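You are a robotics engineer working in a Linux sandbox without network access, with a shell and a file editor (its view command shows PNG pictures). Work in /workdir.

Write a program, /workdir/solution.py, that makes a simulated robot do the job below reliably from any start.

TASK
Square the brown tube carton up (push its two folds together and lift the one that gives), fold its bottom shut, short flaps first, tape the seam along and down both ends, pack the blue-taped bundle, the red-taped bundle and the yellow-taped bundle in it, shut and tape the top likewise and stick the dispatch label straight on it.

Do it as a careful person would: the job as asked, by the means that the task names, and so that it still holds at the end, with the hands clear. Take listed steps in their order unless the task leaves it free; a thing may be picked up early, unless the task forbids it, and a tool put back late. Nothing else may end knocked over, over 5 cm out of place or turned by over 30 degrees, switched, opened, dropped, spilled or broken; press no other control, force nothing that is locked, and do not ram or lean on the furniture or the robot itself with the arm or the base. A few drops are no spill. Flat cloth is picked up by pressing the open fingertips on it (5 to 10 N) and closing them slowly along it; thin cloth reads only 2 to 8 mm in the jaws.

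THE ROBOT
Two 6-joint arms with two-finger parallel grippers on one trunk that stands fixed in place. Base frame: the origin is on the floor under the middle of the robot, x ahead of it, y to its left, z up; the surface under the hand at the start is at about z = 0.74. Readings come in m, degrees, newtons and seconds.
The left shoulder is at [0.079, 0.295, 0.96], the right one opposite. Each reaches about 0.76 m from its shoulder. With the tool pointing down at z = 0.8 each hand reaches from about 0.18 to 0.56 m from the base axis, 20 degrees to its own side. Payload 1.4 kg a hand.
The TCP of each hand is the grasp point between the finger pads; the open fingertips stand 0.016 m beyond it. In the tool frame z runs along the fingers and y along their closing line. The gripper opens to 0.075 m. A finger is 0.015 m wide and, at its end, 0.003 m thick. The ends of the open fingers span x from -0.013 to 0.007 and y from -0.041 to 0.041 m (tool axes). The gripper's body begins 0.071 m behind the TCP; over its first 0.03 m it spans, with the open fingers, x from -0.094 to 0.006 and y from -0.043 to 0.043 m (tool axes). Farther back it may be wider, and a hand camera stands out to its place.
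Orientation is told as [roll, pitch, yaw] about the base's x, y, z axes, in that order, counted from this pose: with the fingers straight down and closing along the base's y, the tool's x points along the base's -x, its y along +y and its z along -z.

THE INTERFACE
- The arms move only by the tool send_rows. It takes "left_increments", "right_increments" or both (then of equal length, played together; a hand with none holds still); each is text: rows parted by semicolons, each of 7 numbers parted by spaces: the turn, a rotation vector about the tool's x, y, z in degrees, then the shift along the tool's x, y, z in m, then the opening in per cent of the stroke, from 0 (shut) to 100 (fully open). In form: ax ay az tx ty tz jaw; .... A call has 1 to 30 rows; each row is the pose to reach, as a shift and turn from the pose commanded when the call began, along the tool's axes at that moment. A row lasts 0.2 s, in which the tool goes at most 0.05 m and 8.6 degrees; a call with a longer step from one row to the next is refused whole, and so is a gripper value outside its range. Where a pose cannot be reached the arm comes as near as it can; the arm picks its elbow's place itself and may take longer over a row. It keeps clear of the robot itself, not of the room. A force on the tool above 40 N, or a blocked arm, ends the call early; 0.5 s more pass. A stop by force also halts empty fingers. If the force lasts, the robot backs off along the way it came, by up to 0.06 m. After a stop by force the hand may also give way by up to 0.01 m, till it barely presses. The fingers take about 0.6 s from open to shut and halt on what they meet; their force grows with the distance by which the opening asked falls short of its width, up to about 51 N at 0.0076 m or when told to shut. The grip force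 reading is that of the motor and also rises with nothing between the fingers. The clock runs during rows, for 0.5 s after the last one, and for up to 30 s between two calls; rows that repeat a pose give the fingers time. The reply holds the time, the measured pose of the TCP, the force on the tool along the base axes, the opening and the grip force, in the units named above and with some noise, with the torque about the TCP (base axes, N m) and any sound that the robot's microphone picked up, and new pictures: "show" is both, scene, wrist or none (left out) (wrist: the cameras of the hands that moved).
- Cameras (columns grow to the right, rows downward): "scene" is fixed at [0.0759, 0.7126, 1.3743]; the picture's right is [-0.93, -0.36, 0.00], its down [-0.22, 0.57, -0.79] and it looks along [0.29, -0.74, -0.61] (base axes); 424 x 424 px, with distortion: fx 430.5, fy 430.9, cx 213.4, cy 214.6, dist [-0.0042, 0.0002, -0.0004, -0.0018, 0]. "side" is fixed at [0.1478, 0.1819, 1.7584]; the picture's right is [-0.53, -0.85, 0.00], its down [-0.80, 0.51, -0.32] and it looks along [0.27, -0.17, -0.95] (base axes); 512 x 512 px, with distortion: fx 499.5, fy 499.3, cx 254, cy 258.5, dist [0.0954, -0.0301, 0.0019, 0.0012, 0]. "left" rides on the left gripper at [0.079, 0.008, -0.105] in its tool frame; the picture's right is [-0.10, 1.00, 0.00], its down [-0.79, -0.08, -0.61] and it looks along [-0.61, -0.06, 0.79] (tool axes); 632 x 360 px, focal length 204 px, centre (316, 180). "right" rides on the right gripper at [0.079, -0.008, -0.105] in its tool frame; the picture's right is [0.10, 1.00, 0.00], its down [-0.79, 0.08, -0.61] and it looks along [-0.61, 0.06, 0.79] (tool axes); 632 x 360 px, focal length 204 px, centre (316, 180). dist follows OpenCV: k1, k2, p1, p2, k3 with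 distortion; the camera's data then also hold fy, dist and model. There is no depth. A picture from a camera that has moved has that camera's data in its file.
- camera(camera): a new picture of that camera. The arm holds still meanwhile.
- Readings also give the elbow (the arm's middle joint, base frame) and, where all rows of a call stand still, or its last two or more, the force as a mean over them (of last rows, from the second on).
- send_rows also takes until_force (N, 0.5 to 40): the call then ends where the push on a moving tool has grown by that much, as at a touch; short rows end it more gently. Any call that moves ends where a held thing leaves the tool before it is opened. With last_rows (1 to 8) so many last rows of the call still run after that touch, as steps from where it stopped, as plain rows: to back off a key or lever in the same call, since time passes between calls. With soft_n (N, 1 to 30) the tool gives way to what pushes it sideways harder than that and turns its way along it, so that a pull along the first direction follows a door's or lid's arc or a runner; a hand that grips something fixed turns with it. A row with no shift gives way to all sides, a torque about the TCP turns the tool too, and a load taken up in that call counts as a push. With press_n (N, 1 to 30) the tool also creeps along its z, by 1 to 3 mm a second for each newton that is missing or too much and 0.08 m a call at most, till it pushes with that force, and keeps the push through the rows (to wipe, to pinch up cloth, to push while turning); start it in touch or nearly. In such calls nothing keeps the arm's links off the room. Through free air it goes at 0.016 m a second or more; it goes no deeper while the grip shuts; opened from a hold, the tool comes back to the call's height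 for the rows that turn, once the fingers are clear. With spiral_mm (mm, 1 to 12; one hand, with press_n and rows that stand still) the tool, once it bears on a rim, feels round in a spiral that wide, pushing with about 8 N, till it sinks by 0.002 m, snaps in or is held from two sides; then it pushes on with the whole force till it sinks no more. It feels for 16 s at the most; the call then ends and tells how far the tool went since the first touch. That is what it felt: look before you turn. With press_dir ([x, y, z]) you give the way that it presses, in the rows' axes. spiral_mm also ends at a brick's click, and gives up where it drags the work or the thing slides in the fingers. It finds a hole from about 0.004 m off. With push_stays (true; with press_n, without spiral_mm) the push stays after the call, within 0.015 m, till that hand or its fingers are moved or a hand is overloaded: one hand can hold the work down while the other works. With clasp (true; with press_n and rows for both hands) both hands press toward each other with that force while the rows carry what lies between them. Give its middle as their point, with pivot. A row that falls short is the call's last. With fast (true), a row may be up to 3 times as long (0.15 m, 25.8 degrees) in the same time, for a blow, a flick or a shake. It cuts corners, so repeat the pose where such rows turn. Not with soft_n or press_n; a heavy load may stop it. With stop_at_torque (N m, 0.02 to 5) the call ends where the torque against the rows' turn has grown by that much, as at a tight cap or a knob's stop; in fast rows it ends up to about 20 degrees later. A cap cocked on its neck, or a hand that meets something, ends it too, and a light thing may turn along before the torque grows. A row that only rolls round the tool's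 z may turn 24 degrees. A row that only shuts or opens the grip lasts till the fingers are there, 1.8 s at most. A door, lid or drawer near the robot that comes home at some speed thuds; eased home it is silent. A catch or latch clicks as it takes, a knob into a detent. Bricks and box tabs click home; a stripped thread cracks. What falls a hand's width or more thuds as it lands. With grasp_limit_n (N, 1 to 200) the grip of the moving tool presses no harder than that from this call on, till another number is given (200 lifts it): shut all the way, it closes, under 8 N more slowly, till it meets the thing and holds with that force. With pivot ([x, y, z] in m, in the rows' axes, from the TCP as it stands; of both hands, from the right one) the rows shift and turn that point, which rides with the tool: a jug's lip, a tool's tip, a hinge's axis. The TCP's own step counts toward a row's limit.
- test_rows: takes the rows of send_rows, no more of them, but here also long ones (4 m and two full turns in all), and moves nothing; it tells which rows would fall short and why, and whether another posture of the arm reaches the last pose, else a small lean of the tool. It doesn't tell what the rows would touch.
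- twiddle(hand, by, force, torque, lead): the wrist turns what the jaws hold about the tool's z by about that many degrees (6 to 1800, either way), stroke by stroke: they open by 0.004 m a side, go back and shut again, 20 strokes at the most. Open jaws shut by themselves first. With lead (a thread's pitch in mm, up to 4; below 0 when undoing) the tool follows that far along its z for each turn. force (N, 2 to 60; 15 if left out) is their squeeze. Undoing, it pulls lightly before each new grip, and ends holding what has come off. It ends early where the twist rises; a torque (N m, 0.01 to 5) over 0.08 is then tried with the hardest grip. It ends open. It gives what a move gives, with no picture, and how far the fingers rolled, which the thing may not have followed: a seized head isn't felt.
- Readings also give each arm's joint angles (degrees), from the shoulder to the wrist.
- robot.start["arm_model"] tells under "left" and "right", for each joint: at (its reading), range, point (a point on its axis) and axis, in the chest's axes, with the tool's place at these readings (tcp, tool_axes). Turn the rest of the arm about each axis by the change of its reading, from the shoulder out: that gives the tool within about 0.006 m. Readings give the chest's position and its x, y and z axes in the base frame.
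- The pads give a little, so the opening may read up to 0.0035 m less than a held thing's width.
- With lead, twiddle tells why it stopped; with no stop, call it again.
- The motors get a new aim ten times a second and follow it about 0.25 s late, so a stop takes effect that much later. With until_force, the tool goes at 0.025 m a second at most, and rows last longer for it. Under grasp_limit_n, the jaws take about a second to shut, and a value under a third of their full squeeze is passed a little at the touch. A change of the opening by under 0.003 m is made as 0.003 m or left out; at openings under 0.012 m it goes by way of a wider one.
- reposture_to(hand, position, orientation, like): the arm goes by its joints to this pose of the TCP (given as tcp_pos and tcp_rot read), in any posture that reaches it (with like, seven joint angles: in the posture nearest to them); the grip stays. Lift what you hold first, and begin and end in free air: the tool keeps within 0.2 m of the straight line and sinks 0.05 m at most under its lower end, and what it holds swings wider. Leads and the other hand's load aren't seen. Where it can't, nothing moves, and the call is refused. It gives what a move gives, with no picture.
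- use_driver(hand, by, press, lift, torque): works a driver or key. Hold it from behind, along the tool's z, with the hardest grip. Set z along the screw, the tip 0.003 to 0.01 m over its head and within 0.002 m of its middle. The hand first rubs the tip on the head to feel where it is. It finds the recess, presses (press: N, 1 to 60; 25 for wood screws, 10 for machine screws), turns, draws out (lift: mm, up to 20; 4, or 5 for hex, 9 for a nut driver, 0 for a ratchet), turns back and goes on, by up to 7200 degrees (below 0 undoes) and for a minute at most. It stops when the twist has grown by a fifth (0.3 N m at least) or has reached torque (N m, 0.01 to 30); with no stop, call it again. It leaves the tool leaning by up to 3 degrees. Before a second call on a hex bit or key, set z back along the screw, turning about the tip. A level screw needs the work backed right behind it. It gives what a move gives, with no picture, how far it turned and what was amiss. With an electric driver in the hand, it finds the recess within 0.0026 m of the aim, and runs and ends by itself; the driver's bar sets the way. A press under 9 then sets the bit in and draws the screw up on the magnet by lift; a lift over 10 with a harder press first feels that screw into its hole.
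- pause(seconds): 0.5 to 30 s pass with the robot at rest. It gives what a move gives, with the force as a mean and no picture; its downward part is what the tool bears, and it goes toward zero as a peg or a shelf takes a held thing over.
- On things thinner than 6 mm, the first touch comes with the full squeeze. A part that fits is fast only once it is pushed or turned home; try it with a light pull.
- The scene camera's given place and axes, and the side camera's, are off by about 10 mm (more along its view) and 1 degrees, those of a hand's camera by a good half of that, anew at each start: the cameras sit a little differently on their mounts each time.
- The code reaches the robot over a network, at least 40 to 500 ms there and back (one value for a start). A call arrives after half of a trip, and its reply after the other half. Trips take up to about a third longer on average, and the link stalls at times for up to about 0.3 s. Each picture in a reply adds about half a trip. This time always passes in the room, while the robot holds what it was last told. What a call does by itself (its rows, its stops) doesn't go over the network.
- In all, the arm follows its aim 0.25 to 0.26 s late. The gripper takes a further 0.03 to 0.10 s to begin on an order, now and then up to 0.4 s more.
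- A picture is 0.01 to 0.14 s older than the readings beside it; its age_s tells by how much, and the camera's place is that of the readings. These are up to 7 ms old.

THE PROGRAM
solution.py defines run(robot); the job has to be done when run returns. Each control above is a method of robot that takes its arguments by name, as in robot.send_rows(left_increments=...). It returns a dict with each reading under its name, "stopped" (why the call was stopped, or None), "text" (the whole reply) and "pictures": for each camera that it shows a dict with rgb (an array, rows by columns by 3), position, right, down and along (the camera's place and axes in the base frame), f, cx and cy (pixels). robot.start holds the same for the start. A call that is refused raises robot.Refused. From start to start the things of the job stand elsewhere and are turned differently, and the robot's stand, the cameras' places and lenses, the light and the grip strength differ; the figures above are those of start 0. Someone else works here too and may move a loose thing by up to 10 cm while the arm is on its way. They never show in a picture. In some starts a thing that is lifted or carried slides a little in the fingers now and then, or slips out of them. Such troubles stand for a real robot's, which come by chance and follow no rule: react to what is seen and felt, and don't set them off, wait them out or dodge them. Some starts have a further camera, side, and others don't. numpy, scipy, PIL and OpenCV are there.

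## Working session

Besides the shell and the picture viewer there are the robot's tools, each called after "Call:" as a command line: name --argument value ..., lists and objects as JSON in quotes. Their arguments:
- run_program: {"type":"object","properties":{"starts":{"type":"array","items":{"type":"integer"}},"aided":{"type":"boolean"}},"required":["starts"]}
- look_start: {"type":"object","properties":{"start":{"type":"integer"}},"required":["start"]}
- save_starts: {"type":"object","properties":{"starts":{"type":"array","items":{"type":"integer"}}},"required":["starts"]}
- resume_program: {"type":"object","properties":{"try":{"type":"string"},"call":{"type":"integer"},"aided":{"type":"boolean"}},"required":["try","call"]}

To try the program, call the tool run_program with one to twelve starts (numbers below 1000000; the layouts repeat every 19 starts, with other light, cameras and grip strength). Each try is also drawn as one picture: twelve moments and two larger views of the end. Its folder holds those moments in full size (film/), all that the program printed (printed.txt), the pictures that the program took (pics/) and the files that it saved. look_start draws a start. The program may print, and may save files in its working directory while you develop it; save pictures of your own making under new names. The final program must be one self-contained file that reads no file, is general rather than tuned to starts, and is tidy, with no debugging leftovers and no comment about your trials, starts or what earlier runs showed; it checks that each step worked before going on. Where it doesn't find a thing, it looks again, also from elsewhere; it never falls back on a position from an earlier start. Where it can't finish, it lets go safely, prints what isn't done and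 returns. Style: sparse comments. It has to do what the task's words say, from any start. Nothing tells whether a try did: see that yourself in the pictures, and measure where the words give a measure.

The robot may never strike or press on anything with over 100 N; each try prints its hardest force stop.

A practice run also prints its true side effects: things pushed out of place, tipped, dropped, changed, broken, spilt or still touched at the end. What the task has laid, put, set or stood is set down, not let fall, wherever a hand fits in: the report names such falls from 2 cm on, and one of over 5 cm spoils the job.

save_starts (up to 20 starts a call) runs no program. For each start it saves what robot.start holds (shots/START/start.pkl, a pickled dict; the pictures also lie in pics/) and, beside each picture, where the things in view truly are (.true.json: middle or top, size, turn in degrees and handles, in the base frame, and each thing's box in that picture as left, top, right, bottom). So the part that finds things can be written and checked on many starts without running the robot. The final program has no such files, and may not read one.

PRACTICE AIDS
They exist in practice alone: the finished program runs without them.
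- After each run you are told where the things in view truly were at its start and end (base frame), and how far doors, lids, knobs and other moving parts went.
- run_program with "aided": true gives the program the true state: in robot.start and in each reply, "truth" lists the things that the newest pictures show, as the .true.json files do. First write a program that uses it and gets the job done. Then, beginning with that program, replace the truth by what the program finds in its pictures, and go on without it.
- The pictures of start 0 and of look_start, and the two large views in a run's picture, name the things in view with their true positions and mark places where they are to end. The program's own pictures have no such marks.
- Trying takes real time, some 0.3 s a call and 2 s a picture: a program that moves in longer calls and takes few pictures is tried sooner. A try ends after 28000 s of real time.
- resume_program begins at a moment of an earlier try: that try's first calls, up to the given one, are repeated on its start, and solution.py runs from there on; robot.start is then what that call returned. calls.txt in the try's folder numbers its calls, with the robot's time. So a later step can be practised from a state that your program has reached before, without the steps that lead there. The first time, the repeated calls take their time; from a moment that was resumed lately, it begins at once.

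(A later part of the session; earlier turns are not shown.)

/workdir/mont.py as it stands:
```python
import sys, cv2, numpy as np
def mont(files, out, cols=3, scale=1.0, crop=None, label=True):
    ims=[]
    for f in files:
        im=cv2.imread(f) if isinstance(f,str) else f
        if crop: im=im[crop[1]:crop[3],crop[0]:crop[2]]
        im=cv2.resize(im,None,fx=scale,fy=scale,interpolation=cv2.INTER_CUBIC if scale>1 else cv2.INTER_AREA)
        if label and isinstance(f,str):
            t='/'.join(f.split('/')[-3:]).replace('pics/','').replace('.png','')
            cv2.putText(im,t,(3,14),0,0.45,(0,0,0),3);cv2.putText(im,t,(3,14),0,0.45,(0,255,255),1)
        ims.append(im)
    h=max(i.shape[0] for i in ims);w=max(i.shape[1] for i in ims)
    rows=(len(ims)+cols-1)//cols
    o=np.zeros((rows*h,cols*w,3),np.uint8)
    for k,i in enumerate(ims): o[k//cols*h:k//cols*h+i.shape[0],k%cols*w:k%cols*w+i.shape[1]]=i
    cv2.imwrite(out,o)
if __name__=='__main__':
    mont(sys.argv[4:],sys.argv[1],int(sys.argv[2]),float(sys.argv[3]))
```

```bash
cd /workdir; cat src/base.py src/motion.py src/dev.py; cat mk.sh rs.py
```

```text
import math

import cv2
import numpy as np
from scipy.optimize import least_squares
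from scipy.spatial.transform import Rotation

UP = np.array([0.0, 0.0, 1.0])
DOWN_POSE = np.diag([-1.0, 1.0, -1.0])
HANDS = ("left", "right")


def vec(*a):
    return np.array(a, float)


def unit(v):
    v = np.asarray(v, float)
    return v / (np.linalg.norm(v) + 1e-12)


def turn(axis, deg):
    return Rotation.from_rotvec(unit(axis) * math.radians(deg)).as_matrix()


def rx(deg):
    return turn((1, 0, 0), deg)


def ry(deg):
    return turn((0, 1, 0), deg)


def rz(deg):
    return turn((0, 0, 1), deg)


def rotvec(R):
    return np.degrees(Rotation.from_matrix(R).as_rotvec())


def from_rotvec(v):
    return Rotation.from_rotvec(np.radians(v)).as_matrix()


def wrap(deg, period=360.0):
    return (deg + period / 2) % period - period / 2


def heading(v):
    return math.degrees(math.atan2(v[1], v[0]))


class Pose:
    def __init__(self, p=(0, 0, 0), R=None):
        self.p = np.array(p, float)
        self.R = np.eye(3) if R is None else np.array(R, float)

    def __matmul__(self, o):
        if isinstance(o, Pose):
            return Pose(self.p + self.R @ o.p, self.R @ o.R)
        return np.asarray(o, float) @ self.R.T + self.p

    def inv(self):
        return Pose(-self.R.T @ self.p, self.R.T)

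    def moved(self, *d):
        return Pose(self.p + np.ravel(d), self.R)

    def turned(self, R, about):
        return Pose(about + R @ (self.p - about), R @ self.R)

    def blend(self, o, t):
        return Pose(self.p + t * (o.p - self.p), self.R @ from_rotvec(t * rotvec(self.R.T @ o.R)))

    def gap(self, o):
        return np.linalg.norm(o.p - self.p), np.linalg.norm(rotvec(self.R.T @ o.R))

    def __repr__(self):
        return "(%.4f %.4f %.4f | %.1f %.1f %.1f)" % (*self.p, *to_rpy(self.R))


def from_rpy(rpy):
    return Rotation.from_euler("xyz", rpy, degrees=True).as_matrix() @ DOWN_POSE


def to_rpy(R):
    M = R @ DOWN_POSE
    return [math.degrees(math.atan2(M[2, 1], M[2, 2])), math.degrees(-math.asin(np.clip(M[2, 0], -1, 1))),
            math.degrees(math.atan2(M[1, 0], M[0, 0]))]


def tool_axes(fingers, camera_side):
    """Orientation with the fingers along one direction and the hand camera toward another."""
    z = unit(fingers)
    x = unit(camera_side - z * np.dot(camera_side, z))
    return np.column_stack([x, np.cross(z, x), z])


def aim(yaw, lean=0.0, roll=0.0):
    """Fingers down, leaning outward along the heading yaw, then rolled about themselves."""
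    return rz(yaw) @ ry(-lean) @ DOWN_POSE @ rz(roll)


# ---------------------------------------------------------------- kinematics

ROOT = {"left": vec(0.06, 0.3, 0.96), "right": vec(0.06, -0.3, 0.96)}
UPPER, FORE, FORE_BEND = 0.264, math.hypot(0.245, 0.06), math.degrees(math.atan2(0.06, 0.245))
WRIST_LINK, WRIST_TO_TCP = 0.074, vec(0.044, 0.0, 0.1663)
LEVEL_POSE = np.array([[0, 0, 1.0], [0, 1, 0], [-1, 0, 0]])
LOW, HIGH = vec(-148, -88, 2, -88, -88, -118), vec(148, 118, 175, 88, 88, 118)


def joints_of(hand, reading):
    q = reading[hand + "_joint angles"]
    s = -1 if hand == "left" else 1
    return vec(s * q[0], q[1], q[3], q[4], -s * (q[5] - 90), s * q[6])


def joint_readings(hand, q):
    s = -1 if hand == "left" else 1
    return [s * q[0], q[1], 0.0, q[2], q[3], 90 - s * q[4], s * q[5]]


def chain(hand, q):
    """Points and axes of the six joints, and the tool's pose."""
    R1 = rz(q[0])
    shoulder = ROOT[hand] + R1 @ vec(0.02, 0, 0)
    elbow = shoulder + R1 @ ry(q[1]) @ vec(0, 0, UPPER)
    R3 = R1 @ ry(q[1] + q[2] - 90)
    knuckle = elbow + R3 @ vec(0.245, 0, 0.06)
    R4 = R3 @ ry(q[3])
    wrist = knuckle + R4 @ vec(WRIST_LINK, 0, 0)
    R6 = R4 @ rz(q[4]) @ rx(q[5]) @ LEVEL_POSE
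    points = np.array([ROOT[hand], shoulder, elbow, knuckle, wrist, wrist])
    axes = np.array([UP, R1[:, 1], R1[:, 1], R1[:, 1], R4[:, 2], R6[:, 2]])
    return points, axes, Pose(wrist + R6 @ WRIST_TO_TCP, R6)


def solve(hand, pose):
    """Joint angles for a pose, and their least distance from a limit in degrees (below 0: out of reach)."""
    w = pose.p - pose.R @ WRIST_TO_TCP - ROOT[hand]
    q1 = heading(w)
    M = rz(-q1) @ pose.R @ LEVEL_POSE.T
    q5 = math.degrees(math.asin(np.clip(M[1, 0], -1, 1)))
    pitch = math.atan2(-M[2, 0], M[0, 0])
    q6 = math.degrees(math.atan2(-M[1, 2], M[1, 1]))
    r = math.hypot(w[0], w[1]) - 0.02 - WRIST_LINK * math.cos(pitch)
    z = w[2] + WRIST_LINK * math.sin(pitch)
    d = math.hypot(r, z)
    bend = math.acos(np.clip((d * d - UPPER ** 2 - FORE ** 2) / (2 * UPPER * FORE), -1, 1))
    q2 = math.degrees(math.atan2(r, z) - math.atan2(FORE * math.sin(bend), UPPER + FORE * math.cos(bend)))
    q3 = math.degrees(bend) + FORE_BEND
    q = vec(q1, q2, q3, wrap(math.degrees(pitch) - q2 - q3 + 90), q5, q6)
    return q, min((q - LOW).min(), (HIGH - q).min(), (UPPER + FORE - 0.004 - d) * 500)


TIP = vec(-0.002, 0.0, 0.016)


def at_tip(point, R):
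    return Pose(np.asarray(point, float) - R @ TIP, R)


STIFFNESS = np.radians([80, 80, 80, 11, 10, 10])
LAG = vec(0.2, 0.42, 0.1, 0.15, 0.17, 0.18)
JITTER = vec(0.25, 0.45, 0.3, 0.3, 0.3, 0.3)


def levers(hand, q, point):
    """Joint torques for a unit force along each base axis at a point of the tool."""
    points, axes, pose = chain(hand, q)
    return np.cross(axes, pose @ point - points)


def pushing(hand, pose, force, point=TIP):
    """The command under which the soft arm stands at this pose while it pushes with this force."""
    q = solve(hand, pose)[0]
    return chain(hand, q + levers(hand, q, point) @ np.asarray(force, float) / STIFFNESS)[2]


# ---------------------------------------------------------------- motion

class Arms:
    def __init__(self, robot):
        self.robot = robot
        self.last = robot.start
        self.cmd = {h: self.read(h) for h in HANDS}
        self.jaw = {h: min(100.0, robot.start[h + "_width"] / 0.00075) for h in HANDS}

    def read(self, hand, reply=None):
        reply = reply or self.last
        return Pose(reply[hand + "_tcp_pos"], from_rpy(reply[hand + "_tcp_rot"]))

    def force(self, hand):
        return np.array(self.last[hand + "_force"])

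    def width(self, hand):
        return self.last[hand + "_width"]

    def send(self, rows, **options):
        """rows: for each hand a list of (pose, jaw)."""
        count = max(len(r) for r in rows.values())
        for first in range(0, count, 30):
            text, ends = {}, {}
            for hand, todo in rows.items():
                part = [todo[min(i, len(todo) - 1)] for i in range(first, min(first + 30, count))]
                back = self.cmd[hand].inv()
                steps = [(back @ pose, jaw) for pose, jaw in part]
                text[hand + "_increments"] = ";".join(
                    "%.3f %.3f %.3f %.5f %.5f %.5f %.1f" % (*rotvec(s.R), *s.p, jaw) for s, jaw in steps)
                ends[hand] = part[-1]
            self.last = self.robot.send_rows(**text, **options)
            for hand, (pose, jaw) in ends.items():
                self.cmd[hand], self.jaw[hand] = pose, jaw
            if self.last["stopped"] or "out of reach" in self.last["text"]:
                for hand in rows:
                    self.cmd[hand] = self.read(hand)
                return False
        return True

    def move(self, speed=0.2, spin=35.0, jaw=None, hold=0, options=None, **paths):
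        """Both hands pass their poses in step."""
        paths = {h: p if isinstance(p, list) else [p] for h, p in paths.items()}
        rows = {h: [] for h in paths}
        here = {h: self.cmd[h] for h in paths}
        jaws = {h: (jaw or {}).get(h, self.jaw[h]) for h in paths}
        for k in range(max(len(p) for p in paths.values())):
            goal = {h: p[min(k, len(p) - 1)] for h, p in paths.items()}
            gaps = np.array([here[h].gap(goal[h]) for h in paths]).max(0)
            n = max(1, math.ceil(max(gaps[0] / (0.2 * speed), gaps[1] / (0.2 * spin)) - 1e-6))
            for h in paths:
                rows[h] += [(here[h].blend(goal[h], (i + 1) / n), jaws[h]) for i in range(n)]
            here = goal
        for h in paths:
            rows[h] += rows[h][-1:] * hold
        return self.send(rows, **(options or {}))

    def grip(self, options=None, **jaws):
        return self.send({h: [(self.cmd[h], j)] for h, j in jaws.items()}, **(options or {}))

    def swing(self, **goals):
        """Moves by the joints, so that every pose on the way is within reach."""
        ends = {h: (solve(h, self.cmd[h])[0], solve(h, g)[0]) for h, g in goals.items()}
        n = 1
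        for h, (a, b) in ends.items():
            way = [chain(h, a + (b - a) * t)[2] for t in np.linspace(0, 1, 21)]
            gaps = np.array([u.gap(v) for u, v in zip(way, way[1:])]).max(0) * 20
            n = max(n, math.ceil(max(gaps[0] / 0.045, gaps[1] / 7.8)))
        return self.move(speed=0.245, spin=42, **{
            h: [chain(h, a + (b - a) * (i + 1) / n)[2] for i in range(n)] for h, (a, b) in ends.items()})

    def look(self, camera):
        reply = self.robot.camera(camera=camera)
        return reply["pictures"][camera]

    def felt(self, hand, point=TIP):
        """The force with which that point of the tool pushes, from how far the joints give."""
        q = solve(hand, self.read(hand))[0]
        give = (solve(hand, self.cmd[hand])[0] - q) / JITTER
        return np.linalg.lstsq(levers(hand, q, point) / (STIFFNESS * JITTER)[:, None], give, rcond=None)[0]

    def exact(self, hand, pose, tolerance=0.001, tries=3, speed=0.05):
        """Brings the tool to a pose in free air, making up for the joints' friction."""
        goal = solve(hand, pose)[0]
        for _ in range(tries):
            todo = goal - solve(hand, self.read(hand))[0]
            self.move(speed=speed, **{hand: chain(hand, goal + LAG * np.tanh(todo / 0.15))[2]})
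            if (np.abs(self.read(hand).p - pose.p) < tolerance).all():
                return True
        return False


import pickle
np.set_printoptions(precision=4, suppress=True, linewidth=200)
def truth(reply):
    t = reply.get("truth") or []
    if isinstance(t, dict): t = t.get("things", t)
    return {x["name"]: x for x in t}
def st(A, tag=""):
    r = A.last
    print("[%s] t=%.1f stop=%s" % (tag, r["time_s"], r["stopped"]), {k: v for k, v in r.items() if "sound" in k or "heard" in k})
    for h in HANDS:
        m = A.read(h); d = (m.p - A.cmd[h].p) * 1000
        print("   ", h[0], m, "err", d.round(1), rotvec(m.R @ A.cmd[h].R.T).round(1), "F", r[h + "_force"], "w", r[h + "_width"], r[h + "_grasp_force"])
def tr(A, cams=("scene", "side"), tag=""):
    T = {}
    for c in cams:
        T.update(truth(A.robot.camera(camera=c)))
    c = T.get("brown tube carton")
    print("   TRUTH", tag, c and (c["centre"], c["yaw"], c["tilt"]), T.get("brown tube carton inside", {}).get("top"),
          {n[18:].replace(" flap", ""): t["now"] for n, t in T.items() if "now" in t})
    for n, t in T.items():
        if not any(k in n for k in ("carton", "leaflet", "bundle", "feeder", "label", "gun")): print("      ", t)
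    return T
def chk(h, *poses):
    for g in poses:
        q, m = solve(h, g)
        if m < 1: print("UNREACHABLE", h, g, q.round(0), round(m, 1))
def tr(A, cams=("scene", "side"), tag=""):
    T = {}
    for c in cams:
        T.update(truth(A.robot.camera(camera=c)))
    c = T.get("brown tube carton")
    ab = lambda n: "".join(w[0] for w in n[18:].replace(" flap", "").replace("back", "kack").split())
    print("   T", tag, c and (c["centre"], c["yaw"], c["tilt"]), T.get("brown tube carton inside", {}).get("top"),
          " ".join("%s=%.0f" % (ab(n), t["now"]) for n, t in sorted(T.items()) if "now" in t))
    for n, t in T.items():
        if not any(k in n for k in ("carton", "leaflet", "bundle", "feeder", "label", "gun")): print("      ", t)
    return T
def st(A, tag="", hands=HANDS):
    r = A.last
    print("[%s] t=%.0f %s" % (tag, r["time_s"], r["stopped"] or ""), [l for l in r["text"].split("\n") if "sound" in l or "hear" in l] or "")
    for h in hands:
        m = A.read(h); d = (m.p - A.cmd[h].p) * 1000
        print("   %s (%.3f %.3f %.3f|%.0f %.0f %.0f) e[%.0f %.0f %.0f] push[%.1f %.1f %.1f] w%.1f" % (h[0], *m.p, *to_rpy(m.R), *d, *A.felt(h), r[h + "_width"]*1000))
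STD = ("time_s", "left_", "right_", "chest ", "left joints allow", "right joints allow")
class Spy:
    def __init__(self, robot):
        self.r = robot; self.start = robot.start; self.Refused = robot.Refused; self.n = 0
    def __getattr__(self, name):
        f = getattr(self.r, name)
        def g(**kw):
            r = f(**kw); self.n += 1
            extra = [l for l in r["text"].split("\n") if l and not l.startswith(STD) and l != "taken"]
            if extra: print("   <%d %s> %s" % (self.n, name, " | ".join(extra)[:400]))
            return r
        return g
def fing(p, R, side, w):
    """pose that puts the tip of the finger on tool-y side 'side' (+1/-1) at p, with opening w"""
    return Pose(vec(*p) - R@(TIP+vec(0,side*w/2,0)), R)
def servo(A, h, goal, n=2, speed=0.05):
    for i in range(n):
        e = goal.p - A.read(h).p
        if np.abs(e).max() < 0.0008: break
        A.move(**{h: A.cmd[h].moved(e)}, speed=speed)
LOG = []
_send = Arms.send
def _logged(self, rows, **o):
    ok = _send(self, rows, **o)
    LOG.append(dict({k: v for k, v in self.last.items() if k not in ("pictures",)}, cmd={h: (self.cmd[h].p, self.cmd[h].R) for h in HANDS}, ok=ok, jaw=dict(self.jaw)))
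    pickle.dump(LOG, open("log.pkl", "wb"))
    return ok
Arms.send = _logged
STD = STD + ("stops so far",)
def restore(A):
    r = RESTORE
    for h in HANDS: A.cmd[h] = Pose(*r["cmd"][h]); A.jaw[h] = r["jaw"][h]
def gun(A, cams=("right",)):
    for c in cams:
        for n,t in truth(A.robot.camera(camera=c)).items():
            if 'gun' in n or 'tape ' in n or n.endswith('tape'): print('   G', {k:v for k,v in t.items() if k not in ('box',)})
def gunpose(p, head, h, nose=(0.145,-0.046,0)):
    z = -rz(head)[:,0]; s = rz(head+90)[:,0]
    x = -(s*math.cos(math.radians(h)) + UP*math.sin(math.radians(h)))
    R = np.column_stack([x, np.cross(z,x), z])
    return Pose(vec(*p) - R@vec(*nose), R)
def loaded(hand, pose, H, force=(0,0,0), mass=4.9, com=(0.0,0,0), nose=(0.145,-0.046,0)):
    q = solve(hand, pose)[0]
    t = levers(hand, q, H@vec(*com)) @ (UP*mass) + levers(hand, q, H@vec(*nose)) @ vec(*force)
    return chain(hand, q + t/STIFFNESS)[2]
#!/bin/bash
cd /workdir; cat src/base.py src/motion.py src/dev.py "$@" > solution.py; python3 -m py_compile solution.py
# usage: rs.py RUN CALL  -> prints a RESTORE line with the commanded poses at that call
import pickle,sys,numpy as np
run,call=sys.argv[1],int(sys.argv[2])
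t=[float(l.split()[1]) for l in open('runs/%s/calls.txt'%run) if int(l.split()[0])==call][0]
L=pickle.load(open('runs/%s/log.pkl'%run,'rb')); r=min(L,key=lambda r:abs(r['time_s']-t))
assert abs(r['time_s']-t)<0.4,(t,r['time_s'])
print('RESTORE =',repr(dict(cmd={h:(p.round(6).tolist(),R.round(7).tolist()) for h,(p,R) in r['cmd'].items()},jaw=r.get('jaw',dict(left=0,right=40)))))
```

View /workdir/v/layouts.png

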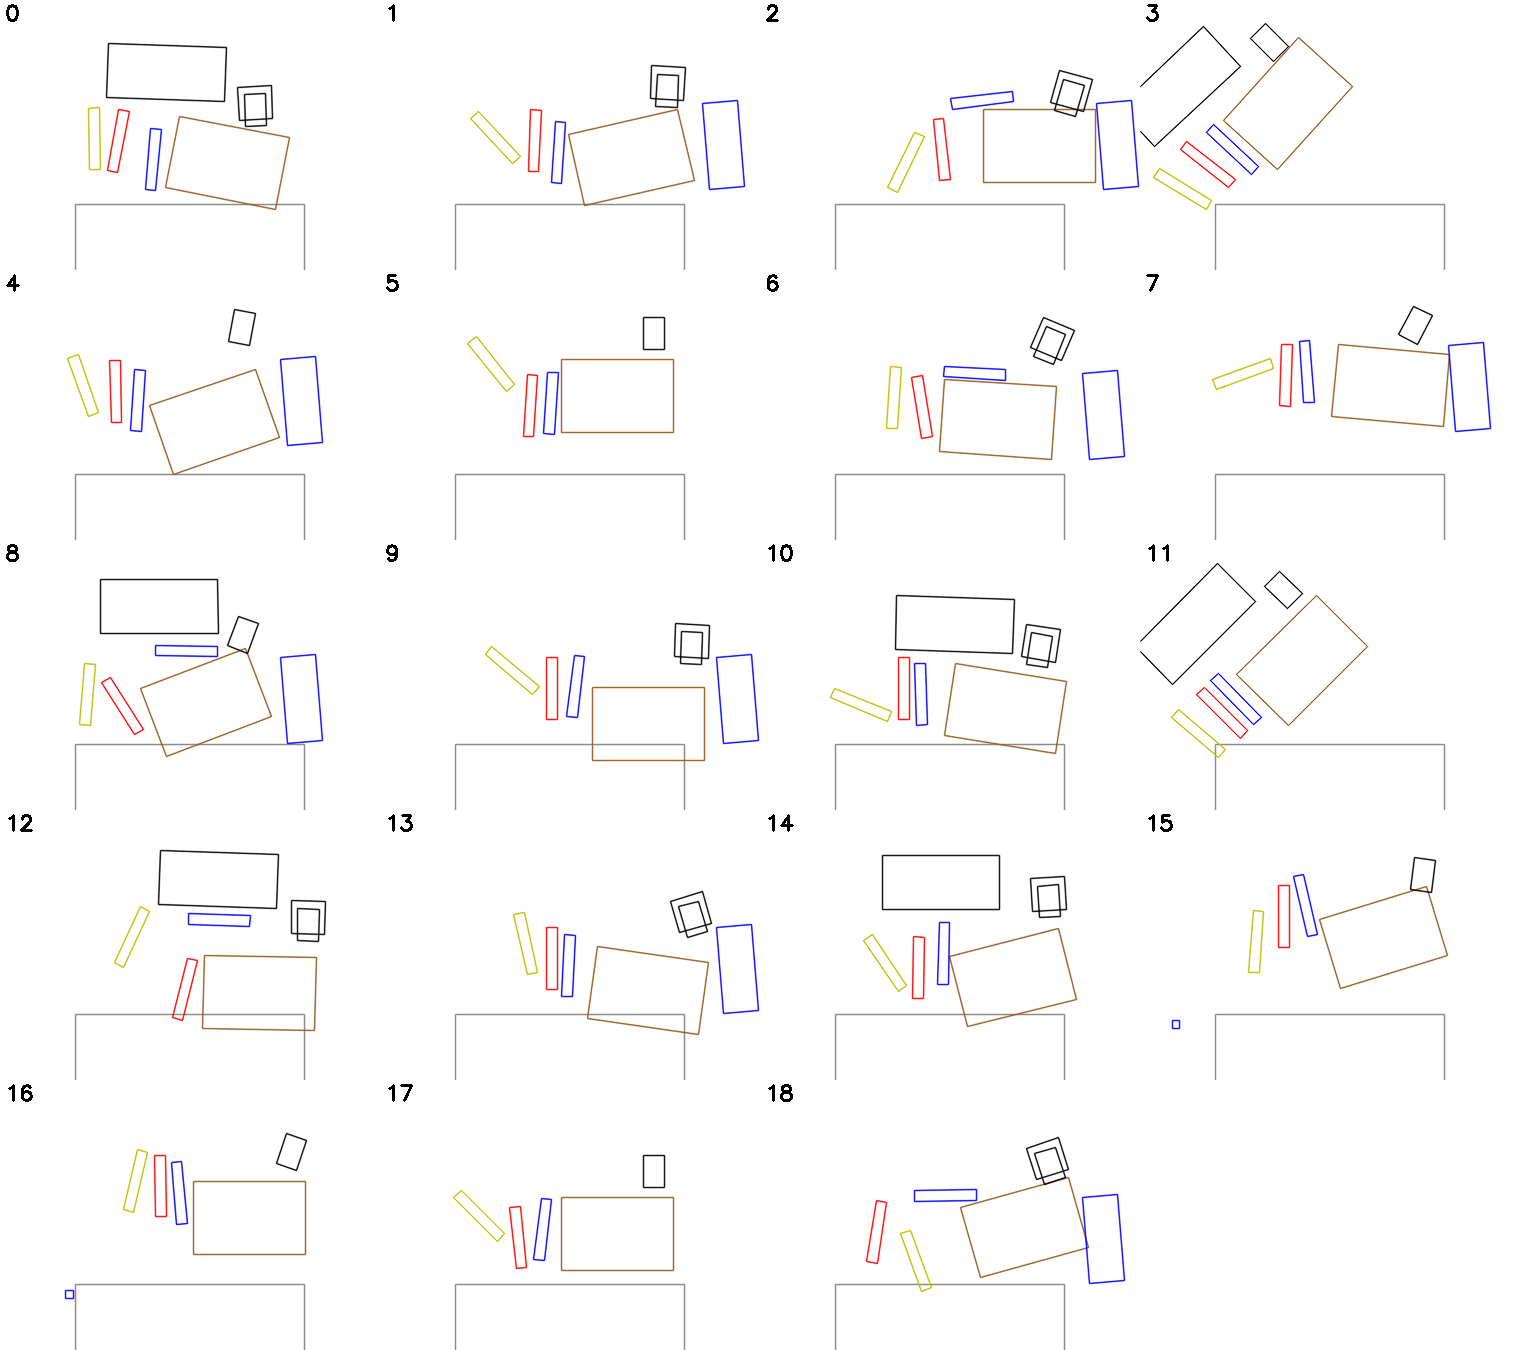

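```bash
cd /workdir; cat exp/e8.py exp/sq.py exp/e6.py exp/up4.py; ls runs/041_start5 runs/041_start5/film start0/pics; cat start0/pics/000_side.json
```

```text
def shift_bundle(A, c, yaw, to):
    R = aim(wrap(yaw+90,180))
    g = Pose((c[0],c[1],0.763), R); A.swing(left=g.moved(0,0,0.10)); A.grip(left=75)
    A.move(left=g, speed=0.1); A.grip(left=0, options=dict(grasp_limit_n=20)); 
    A.move(left=g.moved(0,0,0.08), speed=0.1); st(A,'lifted',['left'])
    p = Pose((*to,0.763), aim(0)); A.move(left=[p.moved(0,0,0.08),p], speed=0.12); A.grip(left=75); A.move(left=p.moved(0,0,0.1))

def run(robot):
    robot = Spy(robot); A = Arms(robot)
    shift_bundle(A,(0.426,0.141),-94,(0.37,0.38)); shift_bundle(A,(0.435,0.068),86,(0.37,0.31))
    RL = ry(-8)@aim(-140)
    L = at_tip((0.318,-0.095,0.74), RL)
    RR = tool_axes((0,1,-0.75),(-1,0,0))
    side = 1 if RR[2,1] < 0 else -1
    R0 = fing((0.355,-0.39,0.738), RR, side, 0.075)
    A.swing(left=L.moved(0,0,0.12), right=R0.moved(0,0,0.05)); A.grip(left=0,right=100, options=dict(grasp_limit_n=200))
    A.move(left=L.moved(0,0,0.015), right=R0.moved(0,0,0.02), speed=0.1)
    A.move(left=pushing('left',L,(0,0,-2.5)), right=R0, speed=0.03); st(A,'down')
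    z = A.read('left').p[2]
    g = Pose((L.p[0],L.p[1],z+0.0058), RL)
    for dx in (0,0.008,0.015,0.022):
        A.exact('left', g.moved(dx,0,0), tolerance=vec(0.004,0.004,0.0012))
    g = Pose(A.read('left').p, RL).moved(0,0,-0.003)
    A.move(left=pushing('left',g,(0.3,0,-3)), speed=0.04); print('height over table', A.read('left').p[2]-z)
    A.move(left=pushing('left',g,(0.5,0,-12)), speed=0.04); st(A,'press',['left']); tr(A, ('left',))
    x = 0.355 + max(0, A.read('left').p[0]-0.337)
    B = vec(x,-0.21,0.743)
    F = TIP+vec(0,side*0.0375,0)
    def arc(a, r=0.15, n=5, l=2):
        c, s = math.cos(math.radians(a)), math.sin(math.radians(a))
        return pushing('right', fing(B + vec(0,-r*c, r*s-0.003), RR, side, 0.075), (0,n*c+l*s,l*c-n*s), F)
    A.move(right=arc(0,l=-1), speed=0.03); st(A,'under',['right'])
    A.move(right=[arc(a) for a in (2,4,6,10,15,20,24)], speed=0.03); st(A,'24',['right']); tr(A, ('right','scene'))
    A.move(right=arc(25,r=0.125,n=3), speed=0.03); st(A,'deeper',['right']); tr(A, ('right','scene'))
    g = Pose(A.read('left').p, RL)
    A.move(left=[g, g.moved(-0.02,0,0.01)], speed=0.05); st(A,'unpinned'); tr(A, ('right','scene'))
    RL = tool_axes((0,-1,-1),(-1,0,0))
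    L = at_tip((x,0.06,0.741), RL); chk('left',L)
    A.move(left=[g.moved(-0.03,0.12,0.02), L.moved(0,0.02,0.04), L], speed=0.1); st(A,'at A'); tr(A, ('right','scene'))

def run(robot):
    robot = Spy(robot); A = Arms(robot); restore(A)
    r = A.read('right')
    A.move(right=[r.moved(0,-0.03,-0.03), r.moved(0,-0.07,-0.04), r.moved(0,-0.07,0.03)], left=A.read('left').moved(0,0.02,0.03), speed=0.06); A.grip(right=0)
    T = tr(A, ('right','scene')); c = T['brown tube carton']; C = Pose(c['centre'], rz(c['yaw']))
    RR = tool_axes((0,0.27,-1),(-1,0,0)); RL = tool_axes((0,-0.6,-1),(-1,0,0))
    B = C@vec(0.12,0,0.001); Apt = C@vec(-0.123,0,0.000); u = C.R[:,0]
    def both(a, f, out=0):
        c, s = math.cos(math.radians(a)), math.sin(math.radians(a))
        p = B + u*(0.16*c+0.004+out) + UP*(0.16*s-0.010); d = unit(Apt-p)
        return pushing('left', at_tip(Apt-u*out,RL), -f*d*vec(1,1,0)+vec(0,0,-1.5)*(f>0)), pushing('right', at_tip(p, RR), f*d+vec(0,0,0.5))
    L,R = both(5,0,0.012); chk('left',L); chk('right',R)
    A.move(left=[L.moved(0,0,0.03),L], right=[R.moved(0,0,0.06),R], speed=0.08); st(A,'down')
    for aa,f in (((5,),3),((5,),8),((5,),12),((10,15),12),((20,25,30),8),((35,40,45),6),((50,60,70),4),((80,90),3)):
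        P = [both(a,f) for a in aa]; chk('right',P[-1][1])
        A.move(left=[p[0] for p in P], right=[p[1] for p in P], speed=0.04); st(A,str(aa[-1])+' %d'%f); tr(A, ('right',))

def run(robot):
    robot = Spy(robot); A = Arms(robot); restore(A)
    C = Pose((0.472,-0.082,0.742), rz(-92)); u = C.R[:,0]
    RL = tool_axes((0,-1,-0.68),(-1,0,0)); Apt = C@vec(-0.123,0,0.002)
    def at(a, f, down=0, out=0):
        c, s = math.cos(math.radians(a)), math.sin(math.radians(a))
        RR = tool_axes((0.15,np.interp(a,(90,115),(0.27,-0.15)),-1),(-1,0,0))
        p = C@vec(0.12,0,0.001) + (u*c+UP*s)*0.146 + (u*s-UP*c)*(0.006+out)
        chk('right', at_tip(p,RR))
        return pushing('right', at_tip(p, RR), -f*u-UP*down)
    A.move(left=pushing('left', at_tip(Apt,RL), 1.5*u), speed=0.04); st(A,'lean'); tr(A, ('left',))
    A.move(right=[at(a,1.5,d) for a,d in ((95,0),(100,0.3),(105,0.7),(110,1),(115,1.5))], speed=0.04); st(A,'115'); tr(A, ('left',))
    A.move(right=at(117,0.5,3), speed=0.04); st(A,'down'); tr(A, ('left',))
    l = A.read('left'); A.move(left=[l.moved(0,0.1,0.005), l.moved(0,0.22,0.12)], speed=0.1); st(A,'alone',['right']); tr(A, ('left',))
    for top in (135,150,165):
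        A.move(right=[at(a,0.3,3) for a in np.arange(120,top+1,5)], speed=0.06); st(A,str(top),['right']); T = tr(A, ('left',))
        c = T['brown tube carton']; C = Pose(c['centre'], rz(c['yaw']))
        A.move(right=[at(a,0.3,1) for a in np.arange(top,109,-5)]+[at(a,0) for a in np.arange(105,59,-10)], speed=0.06); T = tr(A, ('left',), 'rest')
        c = T['brown tube carton']; C = Pose(c['centre'], rz(c['yaw']))
        A.move(right=[at(a,0.7,1) for a in np.arange(70,120,5)], speed=0.05); tr(A, ('left',), 'again')

CORN = np.array([(a*0.124,b*0.131,c*0.084) for a in (1,-1) for b in (1,-1) for c in (1,-1)])
def run(robot):
    robot = Spy(robot); A = Arms(robot); restore(A)
    r = A.read('right'); A.move(right=r.moved(0,-0.08,0.04), speed=0.1)
    T = tr(A, ('left','scene')); c = T['brown tube carton']; C = Pose(c['centre'], rz(c['yaw']))
    g = at_tip(C@vec(0.10,0,0.165), aim(30,20)); A.swing(right=g.moved(0,0,0.02))
    A.move(right=pushing('right',g,(0,0,-3)), speed=0.04); st(A,'top',['right']); tr(A,('right',))
    A.move(right=pushing('right',g.moved(-0.02,0.02,0),(0,0,-3)), speed=0.04); st(A,'drag',['right']); tr(A,('right',))
    A.move(right=g.moved(-0.02,0.02,0.04), speed=0.06); T=tr(A,('right','scene'))
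    c = T['brown tube carton']; th = T['brown tube carton left wall']['now']
    K = Pose(c['centre'], rz(c['yaw'])) @ Pose((0.16*math.cos(math.radians(th)),0,0.0018+0.16*math.sin(math.radians(th))-0.08))
    E = Pose((0.40,-0.02,0.8705), rz(165)@rx(-90))
    path = []
    for t in np.linspace(0,1,11):
        R = rz(c['yaw'] + wrap(165-c['yaw'])*t) @ rx(-90*t)
        p = K.p + t*(E.p-K.p); p[2] = 0.74 - (CORN@R.T)[:,2].min() + (0.02 if 0<t<1 else 0)
        path.append(Pose(p,R))
    path = [K, K.moved(0,0,0.02)]+path[1:-1]+[E.moved(0,0,0.02),E]
    best=(-99,)
    for head in range(-40,61,10):
      for u in (-0.03,0,0.03,0.06):
        for cam in (1,-1):
            f = vec(-math.sin(math.radians(head)), math.cos(math.radians(head)), 0)
            G = at_tip((u,-0.1305+0.03,0.0818), tool_axes(f, cam*np.cross(f,UP)))
            m = min(solve('right',P@G)[1] for P in path) - 0.2*abs(head)
            if m>best[0]: best=(m,head,u,cam,G)
    print(best); G=best[-1]; print([solve('right',P@G)[0].round() for P in path[::4]])
    pre = K@G@Pose((0,0,-0.05))
    A.swing(right=pre.moved(-0.0,-0.03,0.08)); A.grip(right=50); A.move(right=pre, speed=0.1); A.move(right=K@G, speed=0.05); A.exact('right',K@G); st(A,'at',['right']); tr(A,('right',))
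    A.grip(right=0); st(A,'shut',['right']); tr(A,('right',))
    for part in (path[1:4],path[4:8],path[8:]):
        A.move(right=[pushing('right',P@G,(0,0,1)) for P in part], speed=0.08, spin=25); st(A,'turn',['right']); tr(A,('right','scene'))
    A.grip(right=40); A.move(right=E@G@Pose((0,0,-0.06)), speed=0.06); tr(A,('right','scene'))
runs/041_start5:
calls.txt
film
film.png
log.pkl
pics
printed.txt
solution.py

runs/041_start5/film:
00_126s.png
01_134s.png
02_134s.png
03_142s.png
04_142s.png
05_150s.png
06_158s.png
07_159s.png
08_164s.png
09_168s.png
10_171s.png
11_171s.png

start0/pics:
000_left.json
000_left.png
000_right.json
000_right.png
000_scene.json
000_scene.png
000_side.json
000_side.png
{"position": [0.1478, 0.1819, 1.7584], "right": [-0.5335, -0.8458, 0.0], "down": [-0.802, 0.5059, -0.3176], "along": [0.2686, -0.1694, -0.9482], "f": 499.5, "cx": 254.0, "cy": 258.5, "fy": 499.3, "dist": [0.0954, -0.0301, 0.0019, 0.0012, 0], "model": "radial", "age_s": 0.033}
```

```bash
cd /workdir; python3 mont.py v/a.png 2 1.5 start0/pics/000_side.png start0/pics/000_scene.png; python3 mont.py v/b.png 2 1.0 runs/041_start5/film/00_126s.png runs/041_start5/film/07_159s.png; python3 -c "
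from PIL import Image
for f in ['v/a.png','v/b.png']: print(Image.open(f).size)"
```

```text
(1536, 768)
(1280, 400)
```

View /workdir/v/a.png

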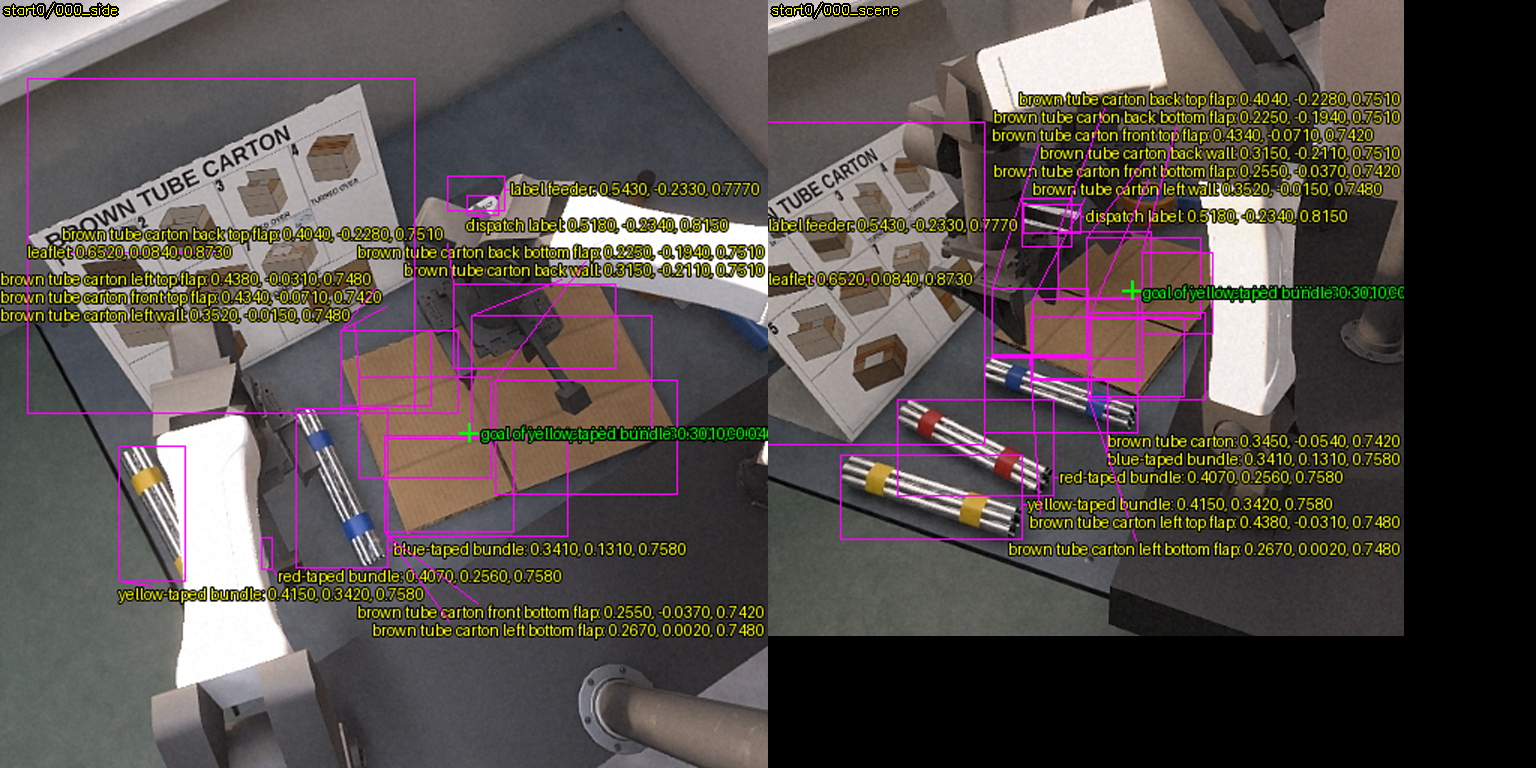

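View /workdir/v/b.png

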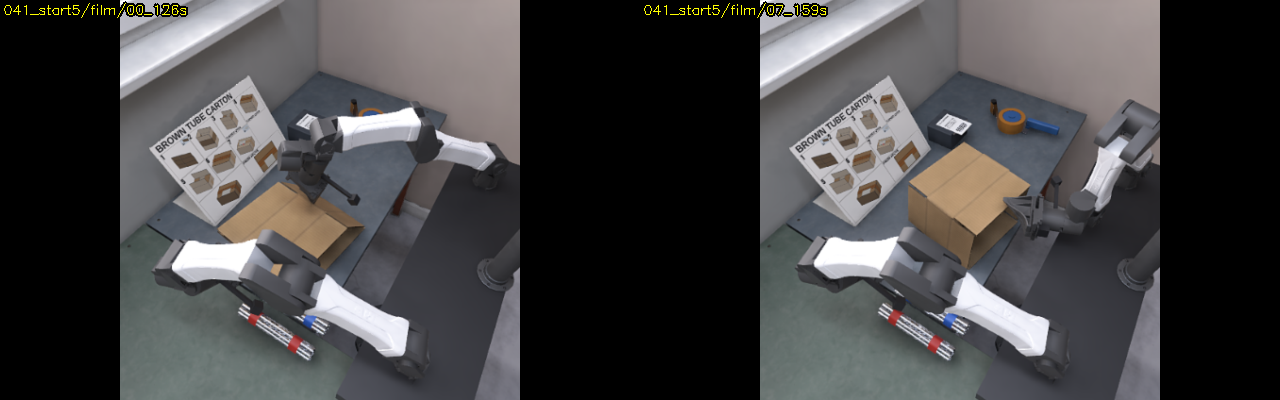

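```bash
cd /workdir; ls -t v | head -60; ls runs; cat exp/g1.py exp/g2.py exp/g3.py
```

```text
b.png
a.png
layouts.png
c.png
002_start11
003_start8
004_start17
005_start17
006_start17
007_start17
008_start17
009_start17
010_start17
011_start17
012_start17
013_start17
014_start9
015_start9
016_start9
017_start5
018_start5
019_start5
020_start5
021_start5
022_start5
023_start5
024_start5
025_start5
026_start5
027_start5
028_start5
029_start5
030_start1
031_start4
032_start4
033_start4
034_start4
035_start4
036_start5
037_start5
038_start5
039_start5
040_start5
041_start5

def run(robot):
    robot = Spy(robot); A = Arms(robot)
    t = truth(robot.start)['blue tape gun']; G = Pose(t['centre'], rz(t['yaw']))
    g = G @ Pose((-0.062,-0.017,-0.006), aim(0,20)); chk('right', g)
    A.swing(right=g.moved(0,0,0.1)); A.grip(right=70); gun(A)
    A.move(right=g.moved(0,0,0.03), speed=0.1); A.exact('right', g); st(A,'down',['right']); gun(A)
    A.grip(right=0); st(A,'shut',['right']); gun(A)
    A.move(right=g.moved(0,0,0.06), speed=0.06); st(A,'lift',['right']); gun(A)
    A.move(right=g.moved(0,0,0.14), speed=0.06); st(A,'lift',['right']); gun(A)
    H = g.inv() @ G
    # upright, nose down, roller axis along y
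    def held(p, head, h):
        z = -rz(head)[:,0]; s = rz(head+90)[:,0]
        x = -(s*math.cos(math.radians(h)) + UP*math.sin(math.radians(h)))
        R = np.column_stack([x, np.cross(z,x), z])
        return Pose(vec(*p) - R@vec(0.145,-0.046,0), R) @ H.inv()
    for h in (90,):
        P = held((0.42,-0.05,0.90), 70, h); chk('right', P); print(P, solve('right',P))
        A.swing(right=P); st(A,'upright',['right']); gun(A, ('right','left','scene'))

def run(robot):
    robot = Spy(robot); A = Arms(robot); restore(A)
    G=Pose((0.443,-0.398,0.769),rz(5)); g = G @ Pose((-0.062,-0.017,-0.006), aim(0,20)); H=g.inv()@G
    N = H@vec(0.145,-0.046,0)
    def at(x, z, h, f=(0,0,0)):
        P = gunpose((x,-0.10,z), 97, h) @ H.inv(); chk('right',P)
        return loaded('right', P, H, f)
    def rep(tag):
        m = A.read('right'); print(tag, 'roller', m@N, 'F', A.force('right'), A.last['stopped']); gun(A, ('right',)); robot.camera(camera='left')
    L = Pose((0.41,0.0,0.775), tool_axes((0,-1,-1),(0,1,-1))); chk('left',L)
    A.swing(right=at(0.44,0.85,60), left=L.moved(0,0.04,0.05)); A.move(left=L, right=at(0.44,0.79,60), speed=0.1); rep('air')
    A.move(right=at(0.44,0.755,60), speed=0.04); rep('touch')
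    A.move(right=at(0.44,0.755,60,(0,0,-4)), speed=0.04); rep('press')
    A.move(right=at(0.41,0.755,60,(0,0,-4)), speed=0.03); rep('roll')
    A.move(right=at(0.37,0.755,60,(0,0,-4)), speed=0.03); rep('roll')

def run(robot):
    robot = Spy(robot); A = Arms(robot); restore(A)
    G=Pose((0.443,-0.398,0.769),rz(5)); g = G @ Pose((-0.062,-0.017,-0.006), aim(0,20)); H=g.inv()@G
    N = H@vec(0.145,-0.046,0)
    def at(x, z, h, f=(0,0,0), head=102):
        P = gunpose((x,-0.10,z), head, h) @ H.inv(); chk('right',P)
        return loaded('right', P, H, f)
    def rep(tag):
        m = A.read('right'); print(tag, 'roller', m@N, 'F', A.force('right'), A.last['stopped']); robot.camera(camera='left')
    L = Pose((0.45,0.02,0.80), tool_axes((0,-1,-1.5),(0,1,-1)))
    A.move(right=at(0.38,0.764,60,(0,0,-6)), left=L, speed=0.06)
    A.move(right=at(0.46,0.764,60,(0,0,-6)), speed=0.04); rep('back60')
    A.move(right=at(0.47,0.78,25), speed=0.1); A.move(right=at(0.48,0.764,25,(0,0,-6)), speed=0.04)
    A.move(right=at(0.44,0.764,25,(0,0,-6)), speed=0.04); rep('h25')
    A.move(right=at(0.46,0.78,70), speed=0.1); A.move(right=at(0.46,0.764,70,(0,0,-22)), speed=0.04)
    A.move(right=at(0.40,0.764,70,(0,0,-22)), speed=0.1); rep('hard')
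    A.move(right=at(0.56,0.79,50), left=L.moved(0.05,0,0), speed=0.1); A.move(right=at(0.58,0.755,50,(0,0,-6)), speed=0.04)
    A.move(right=at(0.54,0.755,50,(0,0,-6)), speed=0.04); rep('table')
```

```bash
cd /workdir; ls runs/031_start4/pics runs/032_start4/pics | head -60; python3 - <<'E'
import json,glob
import numpy as np
# best leaflet views
best=[]
for f in glob.glob('shots/*/pics/*.true.json'):
    d=json.load(open(f))
    d=d if isinstance(d,list) else d.get('things',d)
    for t in d:
        if 'leaflet' in t['name']:
            b=t['box']; best.append(((b[2]-b[0])*(b[3]-b[1]),f,b))
best.sort(reverse=True); print(best[:6])
E
```

```text
runs/031_start4/pics:
000_left.json
000_left.png
000_right.json
000_right.png
000_scene.json
000_scene.png
000_side.json
000_side.png
003_right.json
003_right.png
009_right.json
009_right.png
012_right.json
012_right.png
014_right.json
014_right.png
016_right.json
016_right.png
019_right.json
019_right.png
020_left.json
020_left.png
021_scene.json
021_scene.png

runs/032_start4/pics:
020_right.json
020_right.png
021_left.json
021_left.png
023_right.json
023_right.png
024_left.json
024_left.png
027_right.json
027_right.png
028_left.json
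028_left.png
030_right.json
030_right.png
031_left.json
031_left.png
034_right.json
034_right.png
035_left.json
035_left.pngTraceback (most recent call last):
  File "<stdin>", line 10, in <module>
KeyError: 'box'
```

```bash
cd /workdir; python3 - <<'E'
import json,glob
import numpy as np
best=[]
for f in glob.glob('shots/*/pics/*.true.json'):
    d=json.load(open(f))
    d=d if isinstance(d,list) else d.get('things',d)
    for t in d:
        if 'leaflet' in t['name']:
            k=[x for x in t if 'box' in x]
            if not k: continue
            b=t[k[0]]; best.append(((b[2]-b[0])*(b[3]-b[1]),f,b))
best.sort(reverse=True); print(best[:6])
d=json.load(open('shots/4/pics/000_side.true.json')); print(d if isinstance(d,dict) else [t for t in d if 'gun' in t['name'] or t['name']=='brown tube carton' or 'label' in t['name'] or 'front top' in t['name']])
E
python3 mont.py v/a.png 2 1.5 runs/032_start4/pics/021_left.png runs/032_start4/pics/024_left.png runs/032_start4/pics/035_left.png runs/031_start4/pics/003_right.png
```

```text
[(75194, 'shots/11/pics/000_side.true.json', [-5, 262, 282, 524]), (67362, 'shots/11/pics/000_left.true.json', [323, 142, 632, 360]), (65104, 'shots/3/pics/000_left.true.json', [319, 152, 632, 360]), (57534, 'shots/0/pics/000_side.true.json', [18, 52, 276, 275]), (55348, 'shots/3/pics/000_side.true.json', [316, 198, 518, 472]), (46725, 'shots/10/pics/000_left.true.json', [155, 185, 422, 360])]
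{'time_s': 0.0, 'things': [{'name': 'brown tube carton', 'centre': [0.343, -0.011, 0.742], 'size': [0.24, 0.101, 0.004], 'yaw': -71.0, 'tilt': 0, 'foot_top_z': [0.74, 0.743], 'box': [257, 324, 333, 390]}, {'name': 'blue-taped bundle', 'centre': [0.445, 0.186, 0.758], 'size': [0.038, 0.22, 0.035], 'yaw': -94.0, 'tilt': 0, 'foot_top_z': [0.74, 0.775], 'box': [171, 307, 243, 399]}, {'name': 'brown tube carton inside', 'top': [0.301, -0.025, 0.823], 'size': [0.228, 0.148], 'yaw': -71.0}, {'name': 'red-taped bundle', 'centre': [0.477, 0.265, 0.758], 'size': [0.038, 0.22, 0.035], 'yaw': -89.0, 'tilt': 0, 'foot_top_z': [0.74, 0.775], 'box': [129, 321, 206, 411]}, {'name': 'yellow-taped bundle', 'centre': [0.498, 0.382, 0.758], 'size': [0.038, 0.22, 0.035], 'yaw': 109.0, 'tilt': 0, 'foot_top_z': [0.74, 0.775], 'box': [65, 358, 165, 432]}, {'name': 'dispatch label', 'centre': [0.705, -0.185, 0.815], 'size': [0.076, 0.114, 0.0], 'yaw': -101.0, 'tilt': 0, 'foot_top_z': [0.814, 0.816], 'box': [232, 149, 282, 193]}, {'name': 'brown tube carton front bottom flap', 'centre': [0.256, -0.04, 0.742], 'handles': [[0.213, -0.014, 0.742]], 'moves': 'turns', 'axis': [-0.32, 0.95, 0.0], 'pivot': [0.295, -0.027, 0.742], 'now': 0.0, 'shut_open': [90.0, 0.0], 'box': [300, 325, 368, 409]}, {'name': 'brown tube carton left bottom flap', 'centre': [0.247, -0.001, 0.748], 'handles': [[0.225, -0.036, 0.749]], 'moves': 'turns', 'axis': [0.32, -0.95, 0.03], 'pivot': [0.286, 0.012, 0.748], 'now': 0.0, 'shut_open': [90.0, 0.0], 'box': [299, 325, 365, 407]}, {'name': 'brown tube carton left wall', 'centre': [0.33, 0.027, 0.748], 'moves': 'turns', 'axis': [-0.95, -0.32, 0.0], 'pivot': [0.356, -0.049, 0.749], 'now': 2.0, 'shut_open': [90.0, 0.0], 'box': [259, 305, 332, 388]}, {'name': 'brown tube carton back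 bottom flap', 'centre': [0.308, -0.192, 0.751], 'handles': [[0.29, -0.239, 0.751]], 'moves': 'turns', 'axis': [0.32, -0.95, 0.0], 'pivot': [0.346, -0.179, 0.751], 'now': 0.0, 'shut_open': [90.0, 0.0], 'box': [334, 252, 409, 342]}, {'name': 'brown tube carton back wall', 'centre': [0.394, -0.162, 0.751], 'moves': 'turns', 'axis': [-0.95, -0.32, 0.0], 'pivot': [0.433, -0.276, 0.749], 'now': 178.0, 'shut_open': [90.0, 0.0], 'box': [292, 273, 354, 326]}, {'name': 'brown tube carton left top flap', 'centre': [0.413, 0.055, 0.748], 'handles': [[0.443, 0.066, 0.748]], 'moves': 'turns', 'axis': [-0.32, 0.95, -0.03], 'pivot': [0.374, 0.042, 0.748], 'now': 0.0, 'shut_open': [90.0, 0.0], 'box': [228, 289, 293, 364]}, {'name': 'brown tube carton front top flap', 'centre': [0.429, 0.019, 0.742], 'handles': [[0.46, 0.029, 0.742]], 'moves': 'turns', 'axis': [0.32, -0.95, 0.0], 'pivot': [0.391, 0.005, 0.742], 'now': 0.0, 'shut_open': [90.0, 0.0], 'box': [226, 287, 293, 363]}, {'name': 'brown tube carton back top flap', 'centre': [0.481, -0.133, 0.751], 'handles': [[0.511, -0.122, 0.751]], 'moves': 'turns', 'axis': [-0.32, 0.95, 0.0], 'pivot': [0.442, -0.146, 0.751], 'now': 0.0, 'shut_open': [90.0, 0.0], 'box': [263, 220, 324, 302]}, {'name': 'blue tape gun', 'centre': [0.443, -0.398, 0.769], 'size': [0.307, 0.125, 0.058], 'yaw': 5.0, 'tilt': 0, 'foot_top_z': [0.74, 0.798], 'handles': [[0.352, -0.423, 0.769]], 'box': [352, 146, 452, 237]}]}
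```

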